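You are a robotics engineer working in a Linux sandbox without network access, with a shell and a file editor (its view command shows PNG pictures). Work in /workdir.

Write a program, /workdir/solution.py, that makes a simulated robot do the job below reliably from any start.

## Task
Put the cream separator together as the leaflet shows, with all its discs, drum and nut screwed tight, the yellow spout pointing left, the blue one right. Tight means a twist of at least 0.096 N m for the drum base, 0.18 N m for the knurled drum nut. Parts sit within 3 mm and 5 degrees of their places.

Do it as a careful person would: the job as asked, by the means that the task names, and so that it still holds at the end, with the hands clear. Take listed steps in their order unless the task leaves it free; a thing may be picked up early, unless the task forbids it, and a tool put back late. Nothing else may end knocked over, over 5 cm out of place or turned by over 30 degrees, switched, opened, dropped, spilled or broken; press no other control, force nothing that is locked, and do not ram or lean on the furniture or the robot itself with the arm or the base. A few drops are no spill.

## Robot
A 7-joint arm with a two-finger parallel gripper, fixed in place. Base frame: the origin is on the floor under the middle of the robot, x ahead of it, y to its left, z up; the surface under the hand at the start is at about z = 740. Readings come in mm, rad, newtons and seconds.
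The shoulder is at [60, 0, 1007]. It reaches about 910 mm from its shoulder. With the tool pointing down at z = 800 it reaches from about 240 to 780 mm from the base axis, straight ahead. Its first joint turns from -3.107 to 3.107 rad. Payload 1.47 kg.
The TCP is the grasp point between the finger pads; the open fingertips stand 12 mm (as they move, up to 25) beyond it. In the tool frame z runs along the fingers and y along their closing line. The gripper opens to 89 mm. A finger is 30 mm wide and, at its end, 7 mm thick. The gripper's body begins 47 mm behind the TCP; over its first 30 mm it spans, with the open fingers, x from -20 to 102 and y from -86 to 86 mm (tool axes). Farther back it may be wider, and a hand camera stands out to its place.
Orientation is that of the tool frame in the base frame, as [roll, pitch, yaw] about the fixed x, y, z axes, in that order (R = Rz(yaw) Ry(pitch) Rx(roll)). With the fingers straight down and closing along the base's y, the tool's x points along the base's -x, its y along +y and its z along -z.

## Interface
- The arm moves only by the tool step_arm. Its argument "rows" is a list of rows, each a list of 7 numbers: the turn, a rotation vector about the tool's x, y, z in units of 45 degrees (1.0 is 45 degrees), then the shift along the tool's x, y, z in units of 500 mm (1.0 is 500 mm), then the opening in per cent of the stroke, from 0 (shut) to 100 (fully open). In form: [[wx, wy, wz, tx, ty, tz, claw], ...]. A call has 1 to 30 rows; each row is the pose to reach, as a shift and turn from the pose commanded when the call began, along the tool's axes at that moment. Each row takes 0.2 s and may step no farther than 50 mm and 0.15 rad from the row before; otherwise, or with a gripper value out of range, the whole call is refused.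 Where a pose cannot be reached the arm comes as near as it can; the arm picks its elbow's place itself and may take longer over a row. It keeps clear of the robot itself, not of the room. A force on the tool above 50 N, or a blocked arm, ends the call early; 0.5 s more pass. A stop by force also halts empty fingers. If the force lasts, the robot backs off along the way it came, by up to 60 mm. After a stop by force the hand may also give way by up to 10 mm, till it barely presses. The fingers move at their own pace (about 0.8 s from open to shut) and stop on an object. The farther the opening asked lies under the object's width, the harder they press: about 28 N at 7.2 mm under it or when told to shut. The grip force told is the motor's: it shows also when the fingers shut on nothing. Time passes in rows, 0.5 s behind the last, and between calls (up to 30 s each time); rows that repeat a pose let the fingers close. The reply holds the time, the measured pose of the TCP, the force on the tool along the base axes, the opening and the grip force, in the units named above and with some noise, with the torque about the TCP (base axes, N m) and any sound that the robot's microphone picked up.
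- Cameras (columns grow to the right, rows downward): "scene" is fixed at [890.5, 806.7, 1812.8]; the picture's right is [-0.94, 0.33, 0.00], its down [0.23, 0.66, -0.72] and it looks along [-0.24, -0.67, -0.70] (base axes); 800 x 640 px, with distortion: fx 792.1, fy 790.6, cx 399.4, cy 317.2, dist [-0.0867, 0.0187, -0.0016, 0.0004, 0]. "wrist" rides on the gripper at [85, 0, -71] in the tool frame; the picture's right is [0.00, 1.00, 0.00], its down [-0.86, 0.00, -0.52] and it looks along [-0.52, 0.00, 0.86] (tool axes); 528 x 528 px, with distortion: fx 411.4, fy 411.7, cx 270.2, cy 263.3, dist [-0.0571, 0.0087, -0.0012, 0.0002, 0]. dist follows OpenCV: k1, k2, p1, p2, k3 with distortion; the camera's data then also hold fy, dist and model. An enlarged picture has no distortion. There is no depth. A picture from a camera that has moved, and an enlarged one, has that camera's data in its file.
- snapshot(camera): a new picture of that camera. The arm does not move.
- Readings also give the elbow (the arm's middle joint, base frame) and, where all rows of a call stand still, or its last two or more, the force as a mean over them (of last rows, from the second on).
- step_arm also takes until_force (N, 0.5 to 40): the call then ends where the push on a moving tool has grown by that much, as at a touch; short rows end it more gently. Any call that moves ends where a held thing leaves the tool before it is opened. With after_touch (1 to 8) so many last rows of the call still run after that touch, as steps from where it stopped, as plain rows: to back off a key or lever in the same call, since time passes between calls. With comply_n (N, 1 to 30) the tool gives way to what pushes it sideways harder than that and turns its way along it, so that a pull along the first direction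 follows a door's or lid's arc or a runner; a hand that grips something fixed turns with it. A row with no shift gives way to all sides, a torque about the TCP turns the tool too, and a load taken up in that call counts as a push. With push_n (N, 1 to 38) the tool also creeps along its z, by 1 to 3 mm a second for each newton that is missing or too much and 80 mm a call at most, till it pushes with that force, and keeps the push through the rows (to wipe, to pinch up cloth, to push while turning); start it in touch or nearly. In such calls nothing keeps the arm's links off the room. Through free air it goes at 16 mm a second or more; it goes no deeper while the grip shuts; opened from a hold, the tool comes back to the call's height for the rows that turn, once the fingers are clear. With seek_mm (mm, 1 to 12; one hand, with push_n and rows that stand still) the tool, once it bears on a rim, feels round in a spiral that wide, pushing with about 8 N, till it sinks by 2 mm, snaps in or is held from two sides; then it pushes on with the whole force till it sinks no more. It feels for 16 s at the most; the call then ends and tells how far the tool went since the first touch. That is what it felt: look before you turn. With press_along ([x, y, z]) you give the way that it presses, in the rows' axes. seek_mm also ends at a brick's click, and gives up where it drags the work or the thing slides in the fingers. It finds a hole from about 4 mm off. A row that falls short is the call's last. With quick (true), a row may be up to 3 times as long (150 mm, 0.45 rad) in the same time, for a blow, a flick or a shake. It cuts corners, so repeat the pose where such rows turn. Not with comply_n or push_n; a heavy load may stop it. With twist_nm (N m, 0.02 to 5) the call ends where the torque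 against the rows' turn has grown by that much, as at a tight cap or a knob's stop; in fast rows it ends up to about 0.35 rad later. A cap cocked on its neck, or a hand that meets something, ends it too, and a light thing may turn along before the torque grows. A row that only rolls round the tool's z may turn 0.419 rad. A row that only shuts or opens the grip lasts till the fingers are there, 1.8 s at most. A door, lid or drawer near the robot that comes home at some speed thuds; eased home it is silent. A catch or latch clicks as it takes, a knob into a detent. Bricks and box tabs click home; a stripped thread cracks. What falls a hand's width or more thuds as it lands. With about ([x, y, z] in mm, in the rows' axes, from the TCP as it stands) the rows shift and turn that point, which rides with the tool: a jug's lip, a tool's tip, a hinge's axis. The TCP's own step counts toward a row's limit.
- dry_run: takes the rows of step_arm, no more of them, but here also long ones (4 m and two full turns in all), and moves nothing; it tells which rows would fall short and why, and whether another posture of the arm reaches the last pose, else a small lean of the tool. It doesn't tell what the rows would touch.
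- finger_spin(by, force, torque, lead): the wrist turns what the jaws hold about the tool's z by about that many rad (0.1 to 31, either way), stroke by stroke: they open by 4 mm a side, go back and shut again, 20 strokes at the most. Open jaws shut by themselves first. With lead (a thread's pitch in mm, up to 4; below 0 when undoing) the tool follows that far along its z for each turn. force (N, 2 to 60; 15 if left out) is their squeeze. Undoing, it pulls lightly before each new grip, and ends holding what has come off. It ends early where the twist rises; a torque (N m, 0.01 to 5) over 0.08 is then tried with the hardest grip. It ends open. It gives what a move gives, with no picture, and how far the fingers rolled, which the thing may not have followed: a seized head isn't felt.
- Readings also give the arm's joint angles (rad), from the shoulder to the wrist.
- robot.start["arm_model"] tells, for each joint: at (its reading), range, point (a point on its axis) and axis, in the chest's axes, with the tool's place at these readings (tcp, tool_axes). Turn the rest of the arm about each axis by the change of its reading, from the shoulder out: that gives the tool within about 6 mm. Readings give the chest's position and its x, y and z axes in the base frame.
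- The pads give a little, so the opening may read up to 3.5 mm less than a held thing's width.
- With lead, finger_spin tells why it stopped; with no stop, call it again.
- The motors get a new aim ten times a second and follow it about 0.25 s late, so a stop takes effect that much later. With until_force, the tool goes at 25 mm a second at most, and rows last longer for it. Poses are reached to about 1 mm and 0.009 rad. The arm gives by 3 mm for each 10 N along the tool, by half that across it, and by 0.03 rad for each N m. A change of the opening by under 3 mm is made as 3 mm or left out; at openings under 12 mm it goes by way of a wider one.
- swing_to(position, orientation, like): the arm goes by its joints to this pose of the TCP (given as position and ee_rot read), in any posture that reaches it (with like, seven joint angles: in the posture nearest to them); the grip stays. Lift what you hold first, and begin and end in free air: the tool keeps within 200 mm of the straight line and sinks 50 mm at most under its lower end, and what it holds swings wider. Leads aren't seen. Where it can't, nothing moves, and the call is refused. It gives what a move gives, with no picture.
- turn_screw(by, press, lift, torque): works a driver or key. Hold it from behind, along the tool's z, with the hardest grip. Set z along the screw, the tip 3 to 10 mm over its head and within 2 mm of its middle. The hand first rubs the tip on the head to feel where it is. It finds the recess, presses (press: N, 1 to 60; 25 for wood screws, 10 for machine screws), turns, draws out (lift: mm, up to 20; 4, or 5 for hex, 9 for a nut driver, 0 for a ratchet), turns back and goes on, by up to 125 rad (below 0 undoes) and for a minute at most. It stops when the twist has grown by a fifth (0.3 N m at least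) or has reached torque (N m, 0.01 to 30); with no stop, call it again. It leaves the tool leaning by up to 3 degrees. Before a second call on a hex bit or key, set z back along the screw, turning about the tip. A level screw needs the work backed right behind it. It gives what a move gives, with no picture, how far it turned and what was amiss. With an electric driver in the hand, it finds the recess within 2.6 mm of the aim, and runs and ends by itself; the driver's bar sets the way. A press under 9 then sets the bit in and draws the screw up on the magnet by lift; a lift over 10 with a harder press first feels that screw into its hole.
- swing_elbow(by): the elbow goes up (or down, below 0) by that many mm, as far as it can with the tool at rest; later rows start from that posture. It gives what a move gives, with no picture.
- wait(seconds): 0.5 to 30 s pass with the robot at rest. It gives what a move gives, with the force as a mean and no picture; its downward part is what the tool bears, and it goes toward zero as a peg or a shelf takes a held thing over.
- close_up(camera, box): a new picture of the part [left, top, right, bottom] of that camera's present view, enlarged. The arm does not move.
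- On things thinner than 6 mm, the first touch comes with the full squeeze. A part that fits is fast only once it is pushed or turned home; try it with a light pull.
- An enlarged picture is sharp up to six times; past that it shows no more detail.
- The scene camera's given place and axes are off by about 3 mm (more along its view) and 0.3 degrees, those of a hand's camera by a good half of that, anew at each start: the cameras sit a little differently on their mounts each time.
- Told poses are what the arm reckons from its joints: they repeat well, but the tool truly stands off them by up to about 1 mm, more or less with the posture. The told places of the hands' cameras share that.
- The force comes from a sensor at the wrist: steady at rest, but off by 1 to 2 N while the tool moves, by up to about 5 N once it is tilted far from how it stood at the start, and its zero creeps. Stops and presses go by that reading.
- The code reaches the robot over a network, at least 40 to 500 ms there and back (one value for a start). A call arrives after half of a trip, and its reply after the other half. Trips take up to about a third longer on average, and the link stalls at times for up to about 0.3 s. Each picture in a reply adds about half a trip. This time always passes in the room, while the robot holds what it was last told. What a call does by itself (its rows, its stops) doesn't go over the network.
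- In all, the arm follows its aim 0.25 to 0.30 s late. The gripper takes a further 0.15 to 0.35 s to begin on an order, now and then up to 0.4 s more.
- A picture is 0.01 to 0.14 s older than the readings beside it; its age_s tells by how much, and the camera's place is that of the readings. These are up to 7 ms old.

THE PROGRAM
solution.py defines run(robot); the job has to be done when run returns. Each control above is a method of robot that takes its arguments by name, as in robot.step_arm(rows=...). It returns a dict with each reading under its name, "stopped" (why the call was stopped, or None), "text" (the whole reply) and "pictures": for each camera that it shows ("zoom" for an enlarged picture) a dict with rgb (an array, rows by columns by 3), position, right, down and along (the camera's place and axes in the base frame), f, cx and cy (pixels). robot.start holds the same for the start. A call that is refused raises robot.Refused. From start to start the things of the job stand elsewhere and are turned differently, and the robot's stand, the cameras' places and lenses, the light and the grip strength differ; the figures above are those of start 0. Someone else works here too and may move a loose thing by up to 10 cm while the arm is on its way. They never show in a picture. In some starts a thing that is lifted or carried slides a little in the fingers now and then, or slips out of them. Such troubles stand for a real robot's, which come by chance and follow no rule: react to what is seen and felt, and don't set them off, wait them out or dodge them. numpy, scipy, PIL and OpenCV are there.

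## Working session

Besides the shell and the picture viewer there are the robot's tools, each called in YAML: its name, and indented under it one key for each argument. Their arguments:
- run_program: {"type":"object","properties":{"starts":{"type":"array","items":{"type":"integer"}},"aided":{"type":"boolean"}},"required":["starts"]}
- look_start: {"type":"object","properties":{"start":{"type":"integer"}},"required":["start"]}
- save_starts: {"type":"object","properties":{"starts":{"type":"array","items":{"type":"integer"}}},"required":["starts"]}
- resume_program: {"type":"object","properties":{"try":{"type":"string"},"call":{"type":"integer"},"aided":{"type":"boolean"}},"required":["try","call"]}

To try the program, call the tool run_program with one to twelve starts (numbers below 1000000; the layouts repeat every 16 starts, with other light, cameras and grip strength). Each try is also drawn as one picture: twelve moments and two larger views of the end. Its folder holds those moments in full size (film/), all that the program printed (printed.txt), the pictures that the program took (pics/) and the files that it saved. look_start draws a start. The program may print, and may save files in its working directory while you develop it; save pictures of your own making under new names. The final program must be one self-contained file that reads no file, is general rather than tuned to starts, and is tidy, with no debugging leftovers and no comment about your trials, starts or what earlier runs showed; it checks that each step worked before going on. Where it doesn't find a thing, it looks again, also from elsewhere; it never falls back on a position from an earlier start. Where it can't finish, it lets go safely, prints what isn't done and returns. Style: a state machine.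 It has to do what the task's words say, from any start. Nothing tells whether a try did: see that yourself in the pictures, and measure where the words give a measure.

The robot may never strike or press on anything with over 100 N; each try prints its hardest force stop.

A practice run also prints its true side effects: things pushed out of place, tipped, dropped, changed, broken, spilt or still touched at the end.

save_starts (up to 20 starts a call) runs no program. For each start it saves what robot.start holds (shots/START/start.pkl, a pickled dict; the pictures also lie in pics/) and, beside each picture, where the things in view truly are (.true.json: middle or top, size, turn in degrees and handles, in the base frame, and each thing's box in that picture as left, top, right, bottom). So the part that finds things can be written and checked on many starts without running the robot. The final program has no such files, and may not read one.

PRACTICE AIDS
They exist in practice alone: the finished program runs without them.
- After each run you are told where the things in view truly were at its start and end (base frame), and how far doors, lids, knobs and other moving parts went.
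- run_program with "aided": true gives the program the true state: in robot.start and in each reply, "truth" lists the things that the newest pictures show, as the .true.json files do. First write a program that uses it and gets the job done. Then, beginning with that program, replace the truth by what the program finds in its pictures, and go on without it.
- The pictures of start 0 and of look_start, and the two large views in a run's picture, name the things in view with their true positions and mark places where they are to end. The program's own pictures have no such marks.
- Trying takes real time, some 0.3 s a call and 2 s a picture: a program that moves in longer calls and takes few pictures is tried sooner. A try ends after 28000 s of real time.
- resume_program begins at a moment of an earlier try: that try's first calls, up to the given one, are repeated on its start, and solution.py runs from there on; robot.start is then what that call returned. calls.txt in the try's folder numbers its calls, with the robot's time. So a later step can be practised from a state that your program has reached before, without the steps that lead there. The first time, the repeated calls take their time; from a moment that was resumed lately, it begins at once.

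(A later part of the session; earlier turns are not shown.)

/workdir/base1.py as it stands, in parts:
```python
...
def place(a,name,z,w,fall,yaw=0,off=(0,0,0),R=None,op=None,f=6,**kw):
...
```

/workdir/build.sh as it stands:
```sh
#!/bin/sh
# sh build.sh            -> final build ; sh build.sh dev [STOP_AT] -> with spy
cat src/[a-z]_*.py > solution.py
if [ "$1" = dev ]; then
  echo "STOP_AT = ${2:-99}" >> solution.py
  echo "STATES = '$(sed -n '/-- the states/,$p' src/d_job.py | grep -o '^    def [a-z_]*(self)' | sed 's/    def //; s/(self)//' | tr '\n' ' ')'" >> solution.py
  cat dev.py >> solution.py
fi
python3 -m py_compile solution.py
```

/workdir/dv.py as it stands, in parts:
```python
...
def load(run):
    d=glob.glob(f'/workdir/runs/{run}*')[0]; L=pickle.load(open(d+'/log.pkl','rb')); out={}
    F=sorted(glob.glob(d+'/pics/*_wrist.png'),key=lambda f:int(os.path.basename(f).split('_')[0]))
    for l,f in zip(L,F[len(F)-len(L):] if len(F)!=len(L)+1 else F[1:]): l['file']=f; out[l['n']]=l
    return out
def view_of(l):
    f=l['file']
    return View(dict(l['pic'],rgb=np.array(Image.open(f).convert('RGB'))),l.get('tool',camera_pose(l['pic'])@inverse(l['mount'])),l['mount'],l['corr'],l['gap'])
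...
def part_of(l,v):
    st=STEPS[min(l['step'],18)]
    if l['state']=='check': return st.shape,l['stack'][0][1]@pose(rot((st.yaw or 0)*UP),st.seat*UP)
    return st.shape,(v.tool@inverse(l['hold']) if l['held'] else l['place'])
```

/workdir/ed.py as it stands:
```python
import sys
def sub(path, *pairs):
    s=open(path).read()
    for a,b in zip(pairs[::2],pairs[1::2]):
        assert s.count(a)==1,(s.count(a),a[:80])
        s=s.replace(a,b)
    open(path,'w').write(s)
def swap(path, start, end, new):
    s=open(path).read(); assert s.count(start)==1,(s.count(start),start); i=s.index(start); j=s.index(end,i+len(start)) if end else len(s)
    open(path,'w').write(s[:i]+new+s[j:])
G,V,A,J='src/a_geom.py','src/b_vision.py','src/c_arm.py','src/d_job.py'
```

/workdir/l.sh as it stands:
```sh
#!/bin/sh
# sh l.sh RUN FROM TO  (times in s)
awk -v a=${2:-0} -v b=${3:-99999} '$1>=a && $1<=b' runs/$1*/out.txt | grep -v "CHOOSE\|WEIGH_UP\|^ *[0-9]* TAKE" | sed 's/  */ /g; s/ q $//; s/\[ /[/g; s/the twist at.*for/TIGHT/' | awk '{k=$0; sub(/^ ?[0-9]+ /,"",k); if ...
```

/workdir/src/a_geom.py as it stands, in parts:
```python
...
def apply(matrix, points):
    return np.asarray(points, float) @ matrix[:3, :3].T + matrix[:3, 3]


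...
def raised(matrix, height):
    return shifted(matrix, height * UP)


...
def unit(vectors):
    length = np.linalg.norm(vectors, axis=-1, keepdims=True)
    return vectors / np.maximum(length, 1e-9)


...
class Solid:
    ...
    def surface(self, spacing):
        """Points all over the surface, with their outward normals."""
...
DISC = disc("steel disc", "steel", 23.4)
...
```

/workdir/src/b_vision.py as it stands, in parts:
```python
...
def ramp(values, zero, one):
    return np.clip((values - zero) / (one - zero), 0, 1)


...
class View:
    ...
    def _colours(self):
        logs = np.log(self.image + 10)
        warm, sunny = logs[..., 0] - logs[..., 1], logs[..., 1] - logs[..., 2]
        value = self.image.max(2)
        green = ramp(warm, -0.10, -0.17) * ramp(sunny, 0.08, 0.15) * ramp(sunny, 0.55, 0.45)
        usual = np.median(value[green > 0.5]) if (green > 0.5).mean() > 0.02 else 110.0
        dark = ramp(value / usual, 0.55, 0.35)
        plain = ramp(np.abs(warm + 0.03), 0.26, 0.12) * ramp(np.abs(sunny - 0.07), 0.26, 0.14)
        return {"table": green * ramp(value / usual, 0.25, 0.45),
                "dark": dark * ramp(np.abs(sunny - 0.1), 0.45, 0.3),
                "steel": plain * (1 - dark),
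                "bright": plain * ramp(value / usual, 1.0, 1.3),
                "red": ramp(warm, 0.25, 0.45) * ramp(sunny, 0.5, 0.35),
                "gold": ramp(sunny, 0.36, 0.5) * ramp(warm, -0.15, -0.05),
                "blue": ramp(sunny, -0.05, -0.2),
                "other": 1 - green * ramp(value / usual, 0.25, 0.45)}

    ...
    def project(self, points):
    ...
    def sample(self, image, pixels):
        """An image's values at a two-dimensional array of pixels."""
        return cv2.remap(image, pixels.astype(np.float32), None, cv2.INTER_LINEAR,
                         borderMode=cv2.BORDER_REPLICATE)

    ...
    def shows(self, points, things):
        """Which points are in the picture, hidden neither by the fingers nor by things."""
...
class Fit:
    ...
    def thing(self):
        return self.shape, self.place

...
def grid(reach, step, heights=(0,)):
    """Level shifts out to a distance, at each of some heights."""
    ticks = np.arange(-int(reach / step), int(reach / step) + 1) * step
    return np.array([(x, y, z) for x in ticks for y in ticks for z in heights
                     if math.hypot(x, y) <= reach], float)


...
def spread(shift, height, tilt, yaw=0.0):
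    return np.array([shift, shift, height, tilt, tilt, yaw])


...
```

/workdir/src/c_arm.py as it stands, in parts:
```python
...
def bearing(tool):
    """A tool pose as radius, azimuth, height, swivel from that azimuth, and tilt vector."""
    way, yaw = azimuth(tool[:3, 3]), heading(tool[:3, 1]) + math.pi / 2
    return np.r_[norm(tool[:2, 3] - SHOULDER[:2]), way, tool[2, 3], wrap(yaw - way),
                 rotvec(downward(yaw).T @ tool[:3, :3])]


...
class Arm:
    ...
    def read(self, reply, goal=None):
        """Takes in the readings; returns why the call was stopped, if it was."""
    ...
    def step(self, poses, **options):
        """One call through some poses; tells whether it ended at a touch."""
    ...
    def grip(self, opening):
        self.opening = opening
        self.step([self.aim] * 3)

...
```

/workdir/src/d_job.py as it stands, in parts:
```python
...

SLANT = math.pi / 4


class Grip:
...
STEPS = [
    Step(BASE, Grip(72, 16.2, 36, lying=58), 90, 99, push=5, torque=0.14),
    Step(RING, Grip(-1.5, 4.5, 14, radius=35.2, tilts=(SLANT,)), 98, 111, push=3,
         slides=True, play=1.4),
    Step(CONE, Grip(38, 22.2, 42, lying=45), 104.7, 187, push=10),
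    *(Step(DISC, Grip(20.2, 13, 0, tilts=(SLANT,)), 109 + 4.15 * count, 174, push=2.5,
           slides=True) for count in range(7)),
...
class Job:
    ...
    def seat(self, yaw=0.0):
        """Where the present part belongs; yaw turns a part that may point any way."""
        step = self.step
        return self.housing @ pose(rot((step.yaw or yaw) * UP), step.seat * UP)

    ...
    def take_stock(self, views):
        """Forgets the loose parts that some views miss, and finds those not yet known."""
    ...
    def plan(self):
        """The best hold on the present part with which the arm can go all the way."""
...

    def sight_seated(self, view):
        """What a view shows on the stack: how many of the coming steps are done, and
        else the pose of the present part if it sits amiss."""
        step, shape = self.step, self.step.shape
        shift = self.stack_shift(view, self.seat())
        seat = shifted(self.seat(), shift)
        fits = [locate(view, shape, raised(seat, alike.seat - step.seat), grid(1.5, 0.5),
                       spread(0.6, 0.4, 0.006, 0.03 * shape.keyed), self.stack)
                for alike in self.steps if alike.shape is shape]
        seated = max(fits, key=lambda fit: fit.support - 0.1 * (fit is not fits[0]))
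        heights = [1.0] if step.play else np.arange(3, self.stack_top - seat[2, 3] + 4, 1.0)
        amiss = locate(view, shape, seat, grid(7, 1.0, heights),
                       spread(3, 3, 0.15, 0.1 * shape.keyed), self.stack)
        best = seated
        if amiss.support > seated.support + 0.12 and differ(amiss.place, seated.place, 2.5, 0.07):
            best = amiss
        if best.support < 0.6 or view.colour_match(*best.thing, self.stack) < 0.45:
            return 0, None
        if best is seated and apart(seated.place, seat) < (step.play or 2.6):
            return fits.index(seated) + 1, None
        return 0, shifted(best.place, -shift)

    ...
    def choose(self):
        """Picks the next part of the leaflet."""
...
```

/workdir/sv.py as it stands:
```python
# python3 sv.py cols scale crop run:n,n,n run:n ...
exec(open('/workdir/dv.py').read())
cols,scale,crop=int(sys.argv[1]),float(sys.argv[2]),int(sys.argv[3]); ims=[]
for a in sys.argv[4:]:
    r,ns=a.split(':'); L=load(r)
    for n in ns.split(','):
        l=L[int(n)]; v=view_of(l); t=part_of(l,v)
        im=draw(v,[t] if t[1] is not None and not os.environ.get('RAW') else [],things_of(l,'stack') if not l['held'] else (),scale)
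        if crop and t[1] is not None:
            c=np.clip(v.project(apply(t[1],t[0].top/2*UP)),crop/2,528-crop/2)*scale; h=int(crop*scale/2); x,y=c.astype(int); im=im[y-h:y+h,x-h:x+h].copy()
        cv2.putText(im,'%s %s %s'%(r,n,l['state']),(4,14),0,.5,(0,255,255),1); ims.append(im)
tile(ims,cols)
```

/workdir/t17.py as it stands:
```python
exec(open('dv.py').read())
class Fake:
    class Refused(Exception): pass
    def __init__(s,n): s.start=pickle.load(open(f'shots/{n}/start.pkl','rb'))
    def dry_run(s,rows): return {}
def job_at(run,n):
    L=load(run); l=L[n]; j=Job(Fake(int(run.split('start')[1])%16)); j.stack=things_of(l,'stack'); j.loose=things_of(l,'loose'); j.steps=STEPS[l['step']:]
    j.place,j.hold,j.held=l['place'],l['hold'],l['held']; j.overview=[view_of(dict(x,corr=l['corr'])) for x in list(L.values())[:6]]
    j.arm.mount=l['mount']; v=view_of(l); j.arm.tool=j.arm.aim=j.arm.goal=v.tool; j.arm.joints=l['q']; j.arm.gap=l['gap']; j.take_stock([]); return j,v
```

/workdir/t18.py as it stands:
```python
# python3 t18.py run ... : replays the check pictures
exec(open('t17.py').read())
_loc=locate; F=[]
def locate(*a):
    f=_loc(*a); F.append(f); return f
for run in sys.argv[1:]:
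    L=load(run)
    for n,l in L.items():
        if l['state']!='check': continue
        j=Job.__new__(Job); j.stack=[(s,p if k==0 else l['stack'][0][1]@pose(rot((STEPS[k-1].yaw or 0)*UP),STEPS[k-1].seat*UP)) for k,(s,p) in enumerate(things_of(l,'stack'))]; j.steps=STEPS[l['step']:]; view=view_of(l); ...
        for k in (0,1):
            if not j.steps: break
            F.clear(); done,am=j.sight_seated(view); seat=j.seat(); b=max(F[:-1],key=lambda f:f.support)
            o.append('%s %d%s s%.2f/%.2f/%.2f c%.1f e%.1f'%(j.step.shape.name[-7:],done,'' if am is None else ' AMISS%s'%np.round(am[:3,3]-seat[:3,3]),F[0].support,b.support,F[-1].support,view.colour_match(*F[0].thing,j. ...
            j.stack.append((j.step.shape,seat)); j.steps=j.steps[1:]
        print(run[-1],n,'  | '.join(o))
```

```bash
cd /workdir && python3 - <<'E'
from ed import *
sub(J,'''        fits = [locate(view, shape, raised(seat, alike.seat - step.seat), grid(1.5, 0.5),
                       spread(0.6, 0.4, 0.006, 0.03 * shape.keyed), self.stack)
                for alike in self.steps if alike.shape is shape]
        seated = max(fits, key=lambda fit: fit.support - 0.1 * (fit is not fits[0]))
''','''        if shape is DISC:
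            return self.count_discs(view, seat), None
        seated = locate(view, shape, seat, grid(1.5, 0.5),
                        spread(0.6, 0.4, 0.006, 0.03 * shape.keyed), self.stack)
''','''            return fits.index(seated) + 1, None
''','''            return 1, None
''','''    def sight_seated(self, view):
''','''    def count_discs(self, view, seat):
        """How many more discs than known lie on the stack, by the height of the top one."""
        under = [thing for thing in self.stack if thing[0] is not DISC]
        fit = locate(view, DISC, seat, grid(0, 1, np.arange(-9, 28, 0.5)),
                     spread(0.3, 0.4, 0.004), under)
        count = round((fit.place[2, 3] - seat[2, 3]) / DISC_PITCH) + 1
        away = (sum(step.shape is DISC for step in self.steps)
                - sum(shape is DISC for shape, _ in self.loose))
        return count if fit.support > 0.6 and 0 < count <= away else 0

    def sight_seated(self, view):
''','109 + 4.15 * count','109 + DISC_PITCH * count','''SLANT = math.pi / 4
''','''SLANT = math.pi / 4
DISC_PITCH = 4.15
''')
s=open('t18.py').read()
s=s.replace("j.steps=STEPS[l['step']:];","j.steps=STEPS[l['step']:]; j.loose=[];").replace("b=max(F[:-1],key=lambda f:f.support)","b=F[0]").replace("s%.2f/%.2f/%.2f","s%.2f/%.2f").replace("F[0].support,b.support,F[-1]","F[0].support,F[-1]")
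open('t18.py','w').write(s)
E
python3 t18.py 021_start5 021_start1 | head -50; RAW=1 python3 sv.py 3 1 0 021_start5:129,132 021_start1:112
```

```text
5 76 um base 1 s0.80/0.80 c1.0 e0.1  | er ring 0 s0.73/0.74 c0.0 e1.8
5 102 er ring 1 s0.92/0.92 c0.9 e0.7  | sc cone 0 s0.50/0.62 c0.0 e0.5
5 129 sc cone 0 s0.88/0.76 c0.2 e0.9  | el disc 0 s0.83/0.83 c0.9 e0.4
5 132 sc cone 1 s0.85/0.80 c0.7 e0.7  | el disc 0 s0.90/0.90 c0.4 e0.1
5 158 el disc 1 s0.91/0.91 c1.0 e0.3  | el disc 0 s0.91/0.91 c1.0 e0.4
5 185 el disc 1 s0.81/0.81 c1.0 e0.4  | el disc 0 s0.81/0.81 c1.0 e0.5
5 210 el disc 1 s0.80/0.80 c1.0 e0.2  | el disc 0 s0.81/0.81 c1.0 e0.2
5 236 el disc 1 s0.80/0.80 c1.0 e0.0  | el disc 0 s0.80/0.80 c1.0 e0.1
5 263 el disc 1 s0.84/0.84 c1.0 e0.1  | el disc 0 s0.84/0.84 c1.0 e0.1
5 289 el disc 1 s0.81/0.81 c1.0 e0.2  | el disc 0 s0.81/0.81 c1.0 e0.2
5 314 el disc 1 s0.76/0.76 c1.0 e0.4  | ss disc 0 s0.39/0.21 c0.0 e2.2
5 342 ss disc 1 s0.87/0.87 c1.0 e0.9  | m cover 0 s0.34/0.38 c0.3 e2.0
5 367 m cover 1 s0.91/0.92 c1.0 e1.0  | rum nut 0 s0.21/0.39 c0.0 e2.6
5 399 rum nut 1 s0.89/0.90 c0.9 e0.6  | e spout 0 s0.24/0.23 c0.0 e1.7
5 425 e spout 1 s0.87/0.63 c0.9 e1.2  | w spout 0 s0.22/0.24 c0.0 e1.6
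5 452 w spout 1 s0.89/0.89 c1.0 e0.2  | chamber 0 s0.24/0.24 c0.0 e1.5
5 478 chamber 1 s0.78/0.78 c0.9 e0.7  | float 0 s0.31/0.34 c0.0 e1.8
5 487 chamber 1 s0.78/0.78 c0.9 e0.7  | float 0 s0.36/0.37 c0.0 e2.2
5 514 float 0 AMISS[ 2. -1. -0.] s0.90/0.90 c1.0 e2.3  | bowl 0 s0.13/0.20 c0.6 e1.4
5 517 float 0 AMISS[ 2. -2. -0.] s0.82/0.84 c0.9 e2.6  | bowl 0 s0.26/0.20 c0.2 e1.1
5 533 bowl 0 s0.21/0.20 c0.3 e1.5  | ilk tap 0 s0.08/0.23 c0.0 e1.5
5 537 bowl 0 s0.17/0.21 c0.4 e1.8  | ilk tap 0 s0.22/0.28 c0.0 e2.0
5 540 bowl 0 s0.18/0.21 c0.3 e1.1  | ilk tap 0 s0.27/0.19 c0.2 e1.7
5 610 bowl 1 s0.80/0.80 c0.9 e0.6  | ilk tap 0 s0.18/0.13 c0.3 e1.7
5 614 bowl 1 s0.79/0.73 c0.8 e0.7  | ilk tap 0 s0.17/0.24 c0.3 e1.8
5 642 ilk tap 1 s0.83/0.87 c0.8 e1.3
1 87 um base 1 s0.86/0.86 c1.0 e0.2  | er ring 0 s0.85/0.86 c0.0 e1.3
1 112 er ring 0 AMISS[-0.  2.  0.] s0.73/0.84 c0.9 e1.9  | sc cone 0 s0.56/0.61 c0.0 e0.2
1 142 sc cone 1 s0.84/0.80 c0.9 e0.4  | el disc 0 s0.86/0.86 c0.1 e0.2
1 168 el disc 0 s0.52/0.52 c0.2 e0.2  | el disc 0 s0.51/0.51 c0.1 e0.2
1 171 el disc 0 s0.00/0.00 c0.0 e0.0  | el disc 0 s0.45/0.45 c0.1 e0.3
1 175 el disc 0 s0.00/0.00 c0.0 e0.0  | el disc 0 s0.43/0.43 c0.7 e0.3
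1 203 el disc 0 s0.63/0.63 c0.2 e0.3  | el disc 0 s0.61/0.61 c0.1 e0.3
1 206 el disc 0 s0.00/0.00 c0.0 e0.0  | el disc 0 s0.49/0.49 c0.1 e0.3
1 210 el disc 0 s0.00/0.00 c0.0 e0.0  | el disc 0 s0.42/0.42 c0.7 e0.3
1 238 el disc 0 s0.00/0.00 c1.0 e0.0  | el disc 0 s0.44/0.44 c0.1 e0.3
1 241 el disc 0 s0.54/0.54 c0.2 e0.3  | el disc 0 s0.59/0.59 c0.1 e0.3
1 244 el disc 0 s0.00/0.00 c0.0 e0.0  | el disc 0 s0.43/0.43 c0.7 e0.3
1 276 el disc 4 s0.81/0.81 c1.0 e0.2  | el disc 3 s0.81/0.81 c1.0 e0.2
1 284 el disc 4 s0.87/0.87 c1.0 e0.3  | el disc 3 s0.87/0.87 c1.0 e0.3
1 292 el disc 4 s0.84/0.84 c1.0 e0.6  | el disc 3 s0.84/0.84 c1.0 e0.6
1 300 el disc 4 s0.86/0.86 c1.0 e0.6  | el disc 3 s0.86/0.86 c1.0 e0.5
1 308 el disc 4 s0.84/0.84 c1.0 e0.8  | el disc 3 s0.84/0.84 c1.0 e0.8
1 316 el disc 4 s0.81/0.81 c1.0 e0.6  | el disc 3 s0.81/0.81 c1.0 e0.6
1 324 el disc 4 s0.85/0.85 c1.0 e0.8  | el disc 3 s0.84/0.84 c1.0 e0.8
1 332 el disc 4 s0.82/0.82 c1.0 e0.7  | el disc 3 s0.82/0.82 c1.0 e0.7
1 340 el disc 4 s0.82/0.82 c1.0 e0.8  | el disc 3 s0.82/0.82 c1.0 e0.8
```

View /workdir/v/a.png

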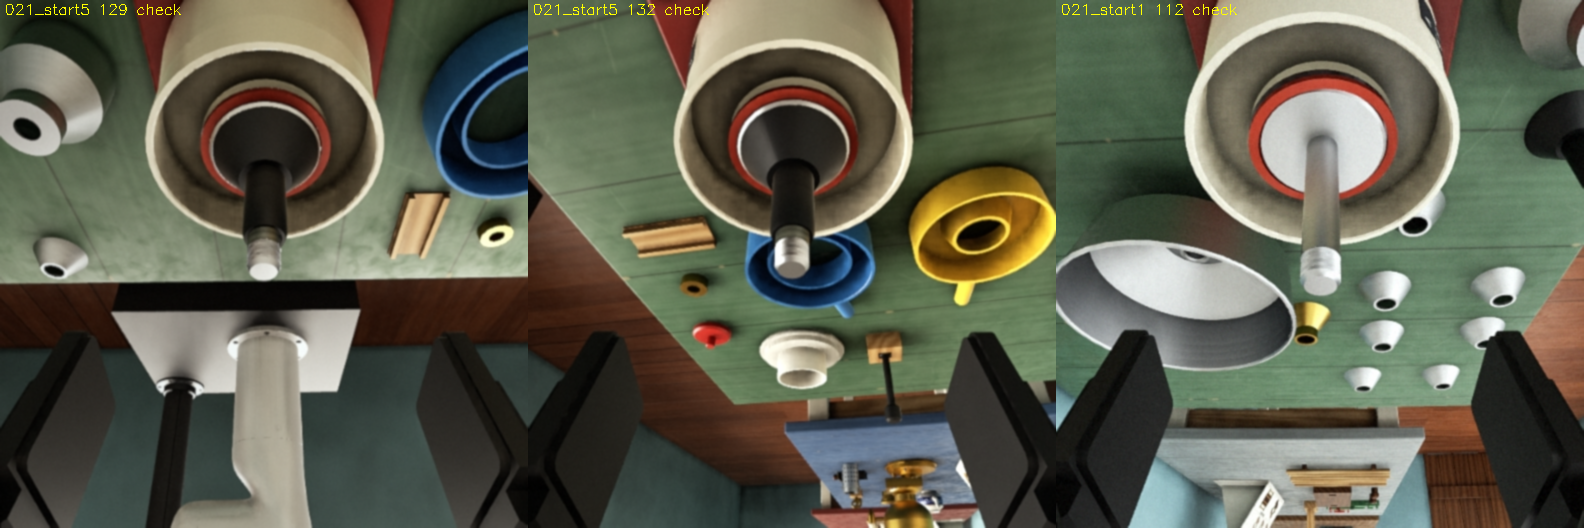

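```bash
cd /workdir && cat > /tmp/a.py <<'E'
exec(open('t17.py').read())
for run,ns in (('021_start5',(129,132)),('021_start1',(142,)),('021_start0',None)):
    L=load(run)
    if ns is None: ns=[n for n,l in L.items() if l['state']=='check' and l['step']==2]
    for n in ns:
        l=L[n]; v=view_of(l); sh,pl=part_of(l,v)
        logs=np.log(v.image+10); warm,sunny=logs[...,0]-logs[...,1],logs[...,1]-logs[...,2]; value=v.image.max(2)
        green = ramp(warm, -0.10, -0.17) * ramp(sunny, 0.08, 0.15) * ramp(sunny, 0.55, 0.45)
        P,N=sh.solids[0].surface(3); P=apply(pl,P+.3*N); f=(unit(v.eye-P)*N).sum(1); P=P[f>.2]; P=P[v.shows(P,[(sh,pl)])]; px=v.project(P)[None]
        print(run,n,'usual',np.median(value[green>.5]),(green>.5).mean().round(2),'value',np.percentile(v.sample(value,px),[10,30,50,70,90]),'sunny',np.percentile(v.sample(sunny,px),[10,50,90]))
E
python3 /tmp/a.py
```

```text
021_start5 129 usual 50.173508 0.07 value [22.22 27.22 32.49 39.72 72.33] sunny [0.11 0.15 0.21]
021_start5 132 usual 106.298 0.27 value [20.3  32.61 43.21 71.57 88.47] sunny [0.06 0.13 0.19]
021_start1 142 usual 125.31668 0.3 value [24.53 30.05 34.88 49.04 93.21] sunny [0.04 0.09 0.15]
021_start0 220 usual 132.57785 0.22 value [ 25.    31.69  36.06  57.   150.78] sunny [0.03 0.07 0.15]
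```

```bash
cd /workdir && cat > /tmp/a.py <<'E'
exec(open('t17.py').read())
for run in ('021_start5','021_start1','021_start0','021_start3','019_start6','019_start9'):
    L=load(run); U=[];G=[]
    for n,l in L.items():
        im=cv2.GaussianBlur(np.array(Image.open(l['file']).convert('RGB')).astype('f4'),(0,0),.7)
        logs=np.log(im+10); warm,sunny=logs[...,0]-logs[...,1],logs[...,1]-logs[...,2]; value=im.max(2)
        green = ramp(warm, -0.10, -0.17) * ramp(sunny, 0.08, 0.15) * ramp(sunny, 0.55, 0.45)
        U.append(np.median(value[green>.5]) if (green>.5).mean()>.02 else -1); G.append((green>.5).mean())
    U=np.array(U); print(run,len(U),np.percentile(U[U>0],[0,2,10,50,90,100]),(U<0).sum(),np.percentile(G,[0,10,50,90]))
E
python3 /tmp/a.py
```

```text
021_start5 143 [ 50.17  72.09  82.42 100.51 114.23 134.21] 0 [0.07 0.19 0.44 0.79]
021_start1 75 [ 97.38  97.87 101.62 117.58 129.55 146.77] 0 [0.12 0.24 0.46 0.74]
021_start0 77 [ 92.13  96.37 107.24 121.79 134.43 146.83] 1 [0.   0.23 0.49 0.64]
021_start3 21 [112.95 115.23 120.46 126.93 140.65 147.74] 0 [0.17 0.36 0.5  0.53]
019_start6 50 [ 77.87  80.17  86.27 100.22 112.09 118.87] 0 [0.15 0.22 0.44 0.65]
019_start9 77 [ 78.8   84.81  91.92 102.24 116.18 125.44] 0 [0.19 0.36 0.47 0.6 ]
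```

```bash
cd /workdir && python3 - <<'E'
from ed import *
sub(V,'''        usual = np.median(value[green > 0.5]) if (green > 0.5).mean() > 0.02 else 110.0
''','''        usual = max(85, np.median(value[green > 0.5])) if (green > 0.5).mean() > 0.02 else 110
''')
E
sh l.sh 021_start3 0 200 | grep -v "fit\|shift\|grip\|free" | head -30; cat > /tmp/a.py <<'E'
exec(open('t17.py').read())
L=load('021_start3'); print([(n,l['state']) for n,l in L.items()])
n=max(n for n,l in L.items() if l['state'] in('search','calibrate'))
j,v=job_at('021_start3',n); print([(s.name) for s,p in j.loose])
j.take_stock(j.overview)
j.arm.joints=np.ones(7); j.choose(); j.arm.opening=j.step.grip.opening; t=time.time(); h=j.plan(); print(bearing(j.place@h),time.time()-t)
E
python3 /tmp/a.py
```

```text
 0 SURVEY drum base #0
 4 swing [0.016, -0.55, -0.005, 2.016, -0.002, 0.998, 0.0]
 26 CALIBRATE drum base #19
 69 lower TOUCH z 876.7 F [-0.1 0.1 0.1]
 70 calib rim 851.5 [-1.8 1.2 -0.7] [1.6 0.8 1.8] housing [547.9 41.3 740.1] yaw 0.1
 70 stock 19 of 19
 70 APPROACH drum base #46
 70 !! Setback the hand finds no room to take it
 70 RECOVER drum base #46 q [0.4 -0.1 -0.3 2.3 -0. 0.9 0. ]
 104 SEARCH drum base #48
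 108 stock 19 of 19
 108 APPROACH drum base #51
 108 !! Setback the hand finds no room to take it
 108 RECOVER drum base #51 q [0.1 -1.2 -0.1 2.8 -0.3 0.9 0.2]
 115 SEARCH drum base #53
 118 stock 19 of 19
 118 APPROACH drum base #56
 118 !! Setback the hand finds no room to take it
 118 RECOVER drum base #56 q [0.1 -1.2 -0.2 2.8 -0.3 0.9 0.2]
 124 SEARCH drum base #58
 127 stock 19 of 19
 127 APPROACH drum base #61
 127 !! Setback the hand finds no room to take it
 127 RECOVER drum base #61 q [0.1 -1.2 -0.2 2.8 -0.3 0.9 0.2]
 133 SEARCH drum base #63
 136 stock 19 of 19
 136 APPROACH drum base #66
 136 !! Setback the hand finds no room to take it
 136 RECOVER drum base #66 q [0.1 -1.2 -0.2 2.8 -0.3 0.9 0.2]
 143 SEARCH drum base #68
[(4, 'survey'), (7, 'survey'), (10, 'survey'), (13, 'survey'), (16, 'survey'), (19, 'survey'), (23, 'calibrate'), (26, 'calibrate'), (29, 'calibrate'), (32, 'calibrate'), (35, 'calibrate'), (38, 'calibrate'), (41, 'calibrate'), (51, 'search'), (56, 'search'), (61, 'search'), (66, 'search'), (71, 'search'), (76, 'search'), (81, 'search'), (86, 'search')]
['blue spout', 'bowl', 'yellow spout', 'float chamber', 'rubber ring', 'drum nut', 'float', 'brass disc', 'disc cone', 'drum cover', 'steel disc', 'steel disc', 'steel disc', 'steel disc', 'steel disc', 'steel disc', 'steel disc', 'milk tap']
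[359.9    0.07 777.74   1.35  -0.28  -0.2    0.03] 0.3847060203552246
```

```bash
cd /workdir && sh build.sh dev
```

```text
(no output)
```

run_program:
  starts: [0,1,3,4]
  aided: true

```text
start 0: the program crashed; ended at 9 s after 4 calls; force stops 0; side effects: none; picture: runs/022_start0/film.png
truly, at the start (base frame, mm): rubber ring middle [193.0, -267.0, 752.0], turned -135.0 degrees; disc cone middle [331.0, -177.0, 773.0], turned -128.0 degrees; separator disc middle [456.0, 42.0, 752.0], turned -145.0 degrees; separator disc middle [536.0, 87.0, 752.0], turned -138.0 degrees; separator disc middle [670.0, 223.0, 752.0], turned -102.0 degrees; separator disc middle [485.0, -184.0, 752.0], turned -97.0 degrees; separator disc middle [687.0, 18.0, 752.0], turned -36.0 degrees; separator disc middle [814.0, 75.0, 752.0], turned -81.0 degrees; separator disc middle [557.0, -59.0, 752.0], turned 8.0 degrees; brass disc middle [829.0, -69.0, 758.0], turned -132.0 degrees; drum cover middle [547.0, -385.0, 778.0], turned 102.0 degrees; milk spout middle [246.0, -440.0, 764.0], turned -139.0 degrees; cream spout middle [407.0, -558.0, 760.0], turned -148.0 degrees; float chamber middle [-7.0, -539.0, 767.0], turned -7.0 degrees; float middle [51.0, -396.0, 754.0], turned -148.0 degrees; separator bowl middle [785.0, -238.0, 791.0], turned 44.0 degrees
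truly, at the end (base frame, mm): rubber ring middle [193.0, -267.0, 752.0], turned -135.0 degrees; disc cone middle [331.0, -177.0, 773.0], turned -128.0 degrees; separator disc middle [456.0, 42.0, 752.0], turned -145.0 degrees; separator disc middle [536.0, 87.0, 752.0], turned -138.0 degrees; separator disc middle [670.0, 223.0, 752.0], turned -102.0 degrees; separator disc middle [485.0, -184.0, 752.0], turned -97.0 degrees; separator disc middle [687.0, 18.0, 752.0], turned -36.0 degrees; separator disc middle [814.0, 75.0, 752.0], turned -81.0 degrees; separator disc middle [557.0, -59.0, 752.0], turned 8.0 degrees; brass disc middle [829.0, -69.0, 758.0], turned -132.0 degrees; drum cover middle [547.0, -385.0, 778.0], turned 102.0 degrees; milk spout middle [246.0, -440.0, 764.0], turned -139.0 degrees; cream spout middle [407.0, -558.0, 760.0], turned -148.0 degrees; float chamber middle [-7.0, -539.0, 767.0], turned -7.0 degrees; float middle [51.0, -396.0, 754.0], turned -148.0 degrees; separator bowl middle [785.0, -238.0, 791.0], turned 44.0 degrees
Traceback (most recent call last):
  File "solution.py", line 1842, in run
    j = _S['job'] = Job(_Spy(robot)); j.run(); say('END')
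                                      ~~~~~^^
  File "solution.py", line 1178, in run
    state = state()
  File "solution.py", line 1836, in g
    try: return f(self)
                ~^^^^^^
  File "solution.py", line 1483, in survey
    self.overview = self.look_round(radius, ways)
                    ~~~~~~~~~~~~~~~^^^^^^^^^^^^^^
  File "solution.py", line 1273, in look_round
    views.append(self.arm.look())
                 ~~~~~~~~~~~~~^^
  File "solution.py", line 1789, in g
    r = f(self, *a, **k); after(self, r, a, k); return r
  File "solution.py", line 852, in look
    self.tool, self.gap = tool_pose(reply), reply["finger_gap"]
                          ~~~~~~~~~^^^^^^^
  File "solution.py", line 728, in tool_pose
    return pose(Rotation.from_euler("xyz", readings["ee_rot"]).as_matrix(), readings["position"])
                                           ~~~~~~~~^^^^^^^^^^
KeyError: 'ee_rot'

start 1: the program crashed; ended at 6 s after 4 calls; force stops 0; side effects: none; picture: runs/022_start1/film.png
truly, at the start (base frame, mm): rubber ring middle [434.0, -336.0, 742.0], turned -125.0 degrees; disc cone middle [411.0, -51.0, 773.0], turned -145.0 degrees; separator disc middle [404.0, 158.0, 752.0], turned 126.0 degrees; separator disc middle [394.0, 264.0, 752.0], turned 68.0 degrees; separator disc middle [425.0, 409.0, 752.0], turned -179.0 degrees; separator disc middle [537.0, 161.0, 752.0], turned -92.0 degrees; separator disc middle [533.0, 268.0, 752.0], turned -76.0 degrees; separator disc middle [553.0, 412.0, 752.0], turned 146.0 degrees; separator disc middle [521.0, 33.0, 752.0], turned -114.0 degrees; brass disc middle [632.0, 221.0, 758.0], turned -173.0 degrees; drum cover middle [453.0, -154.0, 778.0], turned -92.0 degrees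; milk spout middle [596.0, -335.0, 764.0], turned -100.0 degrees; cream spout middle [775.0, -336.0, 760.0], turned -96.0 degrees; float chamber middle [393.0, -581.0, 767.0], turned 108.0 degrees; float middle [540.0, -625.0, 754.0], turned 88.0 degrees; separator bowl middle [728.0, 60.0, 791.0], turned 1.0 degrees
truly, at the end (base frame, mm): rubber ring middle [434.0, -336.0, 742.0], turned -125.0 degrees; disc cone middle [411.0, -51.0, 773.0], turned -145.0 degrees; separator disc middle [404.0, 158.0, 752.0], turned 126.0 degrees; separator disc middle [394.0, 264.0, 752.0], turned 68.0 degrees; separator disc middle [425.0, 409.0, 752.0], turned -179.0 degrees; separator disc middle [537.0, 161.0, 752.0], turned -92.0 degrees; separator disc middle [533.0, 268.0, 752.0], turned -76.0 degrees; separator disc middle [553.0, 412.0, 752.0], turned 146.0 degrees; separator disc middle [521.0, 33.0, 752.0], turned -114.0 degrees; brass disc middle [632.0, 221.0, 758.0], turned -173.0 degrees; drum cover middle [453.0, -154.0, 778.0], turned -92.0 degrees; milk spout middle [596.0, -335.0, 764.0], turned -100.0 degrees; cream spout middle [775.0, -336.0, 760.0], turned -96.0 degrees; float chamber middle [393.0, -581.0, 767.0], turned 108.0 degrees; float middle [540.0, -625.0, 754.0], turned 88.0 degrees; separator bowl middle [728.0, 60.0, 791.0], turned 1.0 degrees
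Traceback (most recent call last):
  File "solution.py", line 1842, in run
    j = _S['job'] = Job(_Spy(robot)); j.run(); say('END')
                                      ~~~~~^^
  File "solution.py", line 1178, in run
    state = state()
  File "solution.py", line 1836, in g
    try: return f(self)
                ~^^^^^^
  File "solution.py", line 1483, in survey
    self.overview = self.look_round(radius, ways)
                    ~~~~~~~~~~~~~~~^^^^^^^^^^^^^^
  File "solution.py", line 1273, in look_round
    views.append(self.arm.look())
                 ~~~~~~~~~~~~~^^
  File "solution.py", line 1789, in g
    r = f(self, *a, **k); after(self, r, a, k); return r
  File "solution.py", line 852, in look
    self.tool, self.gap = tool_pose(reply), reply["finger_gap"]
                          ~~~~~~~~~^^^^^^^
  File "solution.py", line 728, in tool_pose
    return pose(Rotation.from_euler("xyz", readings["ee_rot"]).as_matrix(), readings["position"])
                                           ~~~~~~~~^^^^^^^^^^
KeyError: 'ee_rot'

start 3: the program crashed; ended at 9 s after 4 calls; force stops 0; side effects: none; picture: runs/022_start3/film.png
truly, at the start (base frame, mm): rubber ring middle [390.0, -117.0, 752.0], turned -90.0 degrees; disc cone middle [380.0, 132.0, 773.0], turned 163.0 degrees; separator disc middle [333.0, 317.0, 752.0], turned 163.0 degrees; separator disc middle [332.0, 402.0, 752.0], turned 91.0 degrees; separator disc middle [376.0, 507.0, 752.0], turned 18.0 degrees; separator disc middle [499.0, 167.0, 752.0], turned -121.0 degrees; separator disc middle [435.0, 306.0, 752.0], turned 37.0 degrees; separator disc middle [500.0, 500.0, 752.0], turned 17.0 degrees; separator disc middle [553.0, 267.0, 752.0], turned -97.0 degrees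; brass disc middle [540.0, 384.0, 758.0], turned -93.0 degrees; drum cover middle [688.0, 80.0, 778.0], turned 163.0 degrees; milk spout middle [536.0, -246.0, 764.0], turned -87.0 degrees; cream spout middle [707.0, -234.0, 760.0], turned -92.0 degrees; float chamber middle [440.0, -473.0, 767.0], turned -163.0 degrees; float middle [357.0, -299.0, 754.0], turned -100.0 degrees; separator bowl middle [753.0, 320.0, 791.0], turned 43.0 degrees
truly, at the end (base frame, mm): rubber ring middle [390.0, -117.0, 752.0], turned -90.0 degrees; disc cone middle [380.0, 132.0, 773.0], turned 163.0 degrees; separator disc middle [333.0, 317.0, 752.0], turned 163.0 degrees; separator disc middle [332.0, 402.0, 752.0], turned 91.0 degrees; separator disc middle [376.0, 507.0, 752.0], turned 18.0 degrees; separator disc middle [499.0, 167.0, 752.0], turned -121.0 degrees; separator disc middle [435.0, 306.0, 752.0], turned 37.0 degrees; separator disc middle [500.0, 500.0, 752.0], turned 17.0 degrees; separator disc middle [553.0, 267.0, 752.0], turned -97.0 degrees; brass disc middle [540.0, 384.0, 758.0], turned -93.0 degrees; drum cover middle [688.0, 80.0, 778.0], turned 163.0 degrees; milk spout middle [536.0, -246.0, 764.0], turned -87.0 degrees; cream spout middle [707.0, -234.0, 760.0], turned -92.0 degrees; float chamber middle [440.0, -473.0, 767.0], turned -163.0 degrees; float middle [357.0, -299.0, 754.0], turned -100.0 degrees; separator bowl middle [753.0, 320.0, 791.0], turned 43.0 degrees
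Traceback (most recent call last):
  File "solution.py", line 1842, in run
    j = _S['job'] = Job(_Spy(robot)); j.run(); say('END')
                                      ~~~~~^^
  File "solution.py", line 1178, in run
    state = state()
  File "solution.py", line 1836, in g
    try: return f(self)
                ~^^^^^^
  File "solution.py", line 1483, in survey
    self.overview = self.look_round(radius, ways)
                    ~~~~~~~~~~~~~~~^^^^^^^^^^^^^^
  File "solution.py", line 1273, in look_round
    views.append(self.arm.look())
                 ~~~~~~~~~~~~~^^
  File "solution.py", line 1789, in g
    r = f(self, *a, **k); after(self, r, a, k); return r
  File "solution.py", line 852, in look
    self.tool, self.gap = tool_pose(reply), reply["finger_gap"]
                          ~~~~~~~~~^^^^^^^
  File "solution.py", line 728, in tool_pose
    return pose(Rotation.from_euler("xyz", readings["ee_rot"]).as_matrix(), readings["position"])
                                           ~~~~~~~~^^^^^^^^^^
KeyError: 'ee_rot'

start 4: the program crashed; ended at 8 s after 4 calls; force stops 0; side effects: none; picture: runs/022_start4/film.png
truly, at the start (base frame, mm): rubber ring middle [398.0, -85.0, 748.0], turned -107.0 degrees; disc cone middle [460.0, 228.0, 773.0], turned -121.0 degrees; separator disc middle [341.0, 343.0, 752.0], turned -87.0 degrees; separator disc middle [375.0, 485.0, 752.0], turned 67.0 degrees; separator disc middle [339.0, 630.0, 752.0], turned 55.0 degrees; separator disc middle [468.0, 349.0, 752.0], turned -99.0 degrees; separator disc middle [506.0, 444.0, 752.0], turned 41.0 degrees; separator disc middle [560.0, 593.0, 752.0], turned 117.0 degrees; separator disc middle [596.0, 320.0, 752.0], turned -102.0 degrees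; brass disc middle [617.0, 495.0, 758.0], turned 80.0 degrees; drum cover middle [368.0, 72.0, 778.0], turned -42.0 degrees; milk spout middle [547.0, -159.0, 764.0], turned -90.0 degrees; cream spout middle [717.0, -184.0, 760.0], turned 102.0 degrees; float chamber middle [421.0, -389.0, 767.0], turned 145.0 degrees; float middle [332.0, -230.0, 754.0], turned -88.0 degrees; separator bowl middle [713.0, 146.0, 791.0], turned -97.0 degrees
truly, at the end (base frame, mm): rubber ring middle [398.0, -85.0, 748.0], turned -107.0 degrees; disc cone middle [460.0, 228.0, 773.0], turned -121.0 degrees; separator disc middle [341.0, 343.0, 752.0], turned -87.0 degrees; separator disc middle [375.0, 485.0, 752.0], turned 67.0 degrees; separator disc middle [339.0, 630.0, 752.0], turned 55.0 degrees; separator disc middle [468.0, 349.0, 752.0], turned -99.0 degrees; separator disc middle [506.0, 444.0, 752.0], turned 41.0 degrees; separator disc middle [560.0, 593.0, 752.0], turned 117.0 degrees; separator disc middle [596.0, 320.0, 752.0], turned -102.0 degrees; brass disc middle [617.0, 495.0, 758.0], turned 80.0 degrees; drum cover middle [368.0, 72.0, 778.0], turned -42.0 degrees; milk spout middle [547.0, -159.0, 764.0], turned -90.0 degrees; cream spout middle [717.0, -184.0, 760.0], turned 102.0 degrees; float chamber middle [421.0, -389.0, 767.0], turned 145.0 degrees; float middle [332.0, -230.0, 754.0], turned -88.0 degrees; separator bowl middle [713.0, 146.0, 791.0], turned -97.0 degrees
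Traceback (most recent call last):
  File "solution.py", line 1842, in run
    j = _S['job'] = Job(_Spy(robot)); j.run(); say('END')
                                      ~~~~~^^
  File "solution.py", line 1178, in run
    state = state()
  File "solution.py", line 1836, in g
    try: return f(self)
                ~^^^^^^
  File "solution.py", line 1483, in survey
    self.overview = self.look_round(radius, ways)
                    ~~~~~~~~~~~~~~~^^^^^^^^^^^^^^
  File "solution.py", line 1273, in look_round
    views.append(self.arm.look())
                 ~~~~~~~~~~~~~^^
  File "solution.py", line 1789, in g
    r = f(self, *a, **k); after(self, r, a, k); return r
  File "solution.py", line 852, in look
    self.tool, self.gap = tool_pose(reply), reply["finger_gap"]
                          ~~~~~~~~~^^^^^^^
  File "solution.py", line 728, in tool_pose
    return pose(Rotation.from_euler("xyz", readings["ee_rot"]).as_matrix(), readings["position"])
                                           ~~~~~~~~^^^^^^^^^^
KeyError: 'ee_rot'
```

run_program:
  starts: [0,1,3,4]
  aided: true

```text
start 0: the program ran to its end; ended at 1373 s after 750 calls; force stops 0; side effects: none; picture: runs/023_start0/film.png
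truly, at the start (base frame, mm): rubber ring middle [193.0, -267.0, 752.0], turned -135.0 degrees; disc cone middle [331.0, -177.0, 773.0], turned -128.0 degrees; separator disc middle [456.0, 42.0, 752.0], turned -145.0 degrees; separator disc middle [536.0, 87.0, 752.0], turned -138.0 degrees; separator disc middle [670.0, 223.0, 752.0], turned -102.0 degrees; separator disc middle [485.0, -184.0, 752.0], turned -97.0 degrees; separator disc middle [687.0, 18.0, 752.0], turned -36.0 degrees; separator disc middle [814.0, 75.0, 752.0], turned -81.0 degrees; separator disc middle [557.0, -59.0, 752.0], turned 8.0 degrees; brass disc middle [829.0, -69.0, 758.0], turned -132.0 degrees; drum cover middle [547.0, -385.0, 778.0], turned 102.0 degrees; milk spout middle [246.0, -440.0, 764.0], turned -139.0 degrees; cream spout middle [407.0, -558.0, 760.0], turned -148.0 degrees; float chamber middle [-7.0, -539.0, 767.0], turned -7.0 degrees; float middle [51.0, -396.0, 754.0], turned -148.0 degrees; separator bowl middle [785.0, -238.0, 791.0], turned 44.0 degrees
truly, at the end (base frame, mm): milk spout middle [387.0, -318.0, 869.0], turned -134.0 degrees; cream spout middle [444.0, -261.0, 907.0], turned 45.0 degrees; float chamber middle [414.0, -288.0, 948.0], turned 50.0 degrees; separator bowl middle [414.0, -288.0, 1019.0], turned 42.0 degrees; milk tap middle [413.0, -288.0, 1036.0], turned -90.0 degrees
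steel disc: it does not sit in its place
float chamber: stopped in row 6: the held thing left the tool; the commanded pose is now the measured one
float chamber: it is not in the fingers
The separator is put together.

start 1: the program ran to its end; ended at 1219 s after 679 calls; force stops 0; side effects: none; picture: runs/023_start1/film.png
truly, at the start (base frame, mm): rubber ring middle [434.0, -336.0, 742.0], turned -125.0 degrees; disc cone middle [411.0, -51.0, 773.0], turned -145.0 degrees; separator disc middle [404.0, 158.0, 752.0], turned 126.0 degrees; separator disc middle [394.0, 264.0, 752.0], turned 68.0 degrees; separator disc middle [425.0, 409.0, 752.0], turned -179.0 degrees; separator disc middle [537.0, 161.0, 752.0], turned -92.0 degrees; separator disc middle [533.0, 268.0, 752.0], turned -76.0 degrees; separator disc middle [553.0, 412.0, 752.0], turned 146.0 degrees; separator disc middle [521.0, 33.0, 752.0], turned -114.0 degrees; brass disc middle [632.0, 221.0, 758.0], turned -173.0 degrees; drum cover middle [453.0, -154.0, 778.0], turned -92.0 degrees; milk spout middle [596.0, -335.0, 764.0], turned -100.0 degrees; cream spout middle [775.0, -336.0, 760.0], turned -96.0 degrees; float chamber middle [393.0, -581.0, 767.0], turned 108.0 degrees; float middle [540.0, -625.0, 754.0], turned 88.0 degrees; separator bowl middle [728.0, 60.0, 791.0], turned 1.0 degrees
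truly, at the end (base frame, mm): milk spout middle [598.0, -150.0, 869.0], turned -91.0 degrees; cream spout middle [599.0, -70.0, 907.0], turned 88.0 degrees; float chamber middle [598.0, -110.0, 948.0], turned 153.0 degrees; separator bowl middle [597.0, -110.0, 1019.0], turned -12.0 degrees; milk tap middle [597.0, -110.0, 1036.0], turned -60.0 degrees
The separator is put together.

start 3: the program ran to its end; ended at 185 s after 107 calls; force stops 0; side effects: none; picture: runs/023_start3/film.png
truly, at the start (base frame, mm): rubber ring middle [390.0, -117.0, 752.0], turned -90.0 degrees; disc cone middle [380.0, 132.0, 773.0], turned 163.0 degrees; separator disc middle [333.0, 317.0, 752.0], turned 163.0 degrees; separator disc middle [332.0, 402.0, 752.0], turned 91.0 degrees; separator disc middle [376.0, 507.0, 752.0], turned 18.0 degrees; separator disc middle [499.0, 167.0, 752.0], turned -121.0 degrees; separator disc middle [435.0, 306.0, 752.0], turned 37.0 degrees; separator disc middle [500.0, 500.0, 752.0], turned 17.0 degrees; separator disc middle [553.0, 267.0, 752.0], turned -97.0 degrees; brass disc middle [540.0, 384.0, 758.0], turned -93.0 degrees; drum cover middle [688.0, 80.0, 778.0], turned 163.0 degrees; milk spout middle [536.0, -246.0, 764.0], turned -87.0 degrees; cream spout middle [707.0, -234.0, 760.0], turned -92.0 degrees; float chamber middle [440.0, -473.0, 767.0], turned -163.0 degrees; float middle [357.0, -299.0, 754.0], turned -100.0 degrees; separator bowl middle [753.0, 320.0, 791.0], turned 43.0 degrees
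truly, at the end (base frame, mm): rubber ring middle [390.0, -117.0, 752.0], turned -90.0 degrees; disc cone middle [380.0, 132.0, 773.0], turned 163.0 degrees; separator disc middle [333.0, 317.0, 752.0], turned 163.0 degrees; separator disc middle [332.0, 402.0, 752.0], turned 91.0 degrees; separator disc middle [376.0, 507.0, 752.0], turned 18.0 degrees; separator disc middle [499.0, 167.0, 752.0], turned -121.0 degrees; separator disc middle [435.0, 306.0, 752.0], turned 37.0 degrees; separator disc middle [500.0, 500.0, 752.0], turned 17.0 degrees; separator disc middle [553.0, 267.0, 752.0], turned -97.0 degrees; brass disc middle [540.0, 384.0, 758.0], turned -93.0 degrees; drum cover middle [688.0, 80.0, 778.0], turned 163.0 degrees; milk spout middle [536.0, -246.0, 764.0], turned -87.0 degrees; cream spout middle [707.0, -234.0, 760.0], turned -92.0 degrees; float chamber middle [440.0, -473.0, 767.0], turned -163.0 degrees; float middle [357.0, -299.0, 754.0], turned -100.0 degrees; separator bowl middle [753.0, 320.0, 791.0], turned 43.0 degrees
drum base: it does not show in the fingers
drum base: it does not show in the fingers
drum base: it does not show in the fingers
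drum base: it does not show in the fingers
drum base: it does not show in the fingers
drum base: it does not show in the fingers
drum base: it does not show in the fingers
drum base: it does not show in the fingers
drum base: it does not show in the fingers
Not done: drum base, rubber ring, disc cone, steel disc, steel disc, steel disc, steel disc, steel disc, steel disc, steel disc, brass disc, drum cover, drum nut, blue spout, yellow spout, float chamber, float, bowl, milk tap

start 4: the program ran to its end; ended at 1287 s after 792 calls; force stops 0; side effects: none; picture: runs/023_start4/film.png
truly, at the start (base frame, mm): rubber ring middle [398.0, -85.0, 748.0], turned -107.0 degrees; disc cone middle [460.0, 228.0, 773.0], turned -121.0 degrees; separator disc middle [341.0, 343.0, 752.0], turned -87.0 degrees; separator disc middle [375.0, 485.0, 752.0], turned 67.0 degrees; separator disc middle [339.0, 630.0, 752.0], turned 55.0 degrees; separator disc middle [468.0, 349.0, 752.0], turned -99.0 degrees; separator disc middle [506.0, 444.0, 752.0], turned 41.0 degrees; separator disc middle [560.0, 593.0, 752.0], turned 117.0 degrees; separator disc middle [596.0, 320.0, 752.0], turned -102.0 degrees; brass disc middle [617.0, 495.0, 758.0], turned 80.0 degrees; drum cover middle [368.0, 72.0, 778.0], turned -42.0 degrees; milk spout middle [547.0, -159.0, 764.0], turned -90.0 degrees; cream spout middle [717.0, -184.0, 760.0], turned 102.0 degrees; float chamber middle [421.0, -389.0, 767.0], turned 145.0 degrees; float middle [332.0, -230.0, 754.0], turned -88.0 degrees; separator bowl middle [713.0, 146.0, 791.0], turned -97.0 degrees
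truly, at the end (base frame, mm): milk spout middle [535.0, 128.0, 869.0], turned 109.0 degrees; cream spout middle [548.0, 129.0, 907.0], turned 90.0 degrees; float chamber middle [547.0, 90.0, 948.0], turned -144.0 degrees; separator bowl middle [546.0, 90.0, 1019.0], turned -99.0 degrees; milk tap middle [546.0, 90.0, 1036.0], turned -42.0 degrees
drum base: it is no longer where it was seen
steel disc: it does not sit in its place
blue spout: stopped in row 7: the held thing left the tool; the commanded pose is now the measured one
blue spout: it is not in the fingers
blue spout: it is no longer where it was seen
float chamber: stopped in row 10: the held thing left the tool; the commanded pose is now the measured one
float chamber: it is not in the fingers
The separator is put together.
```

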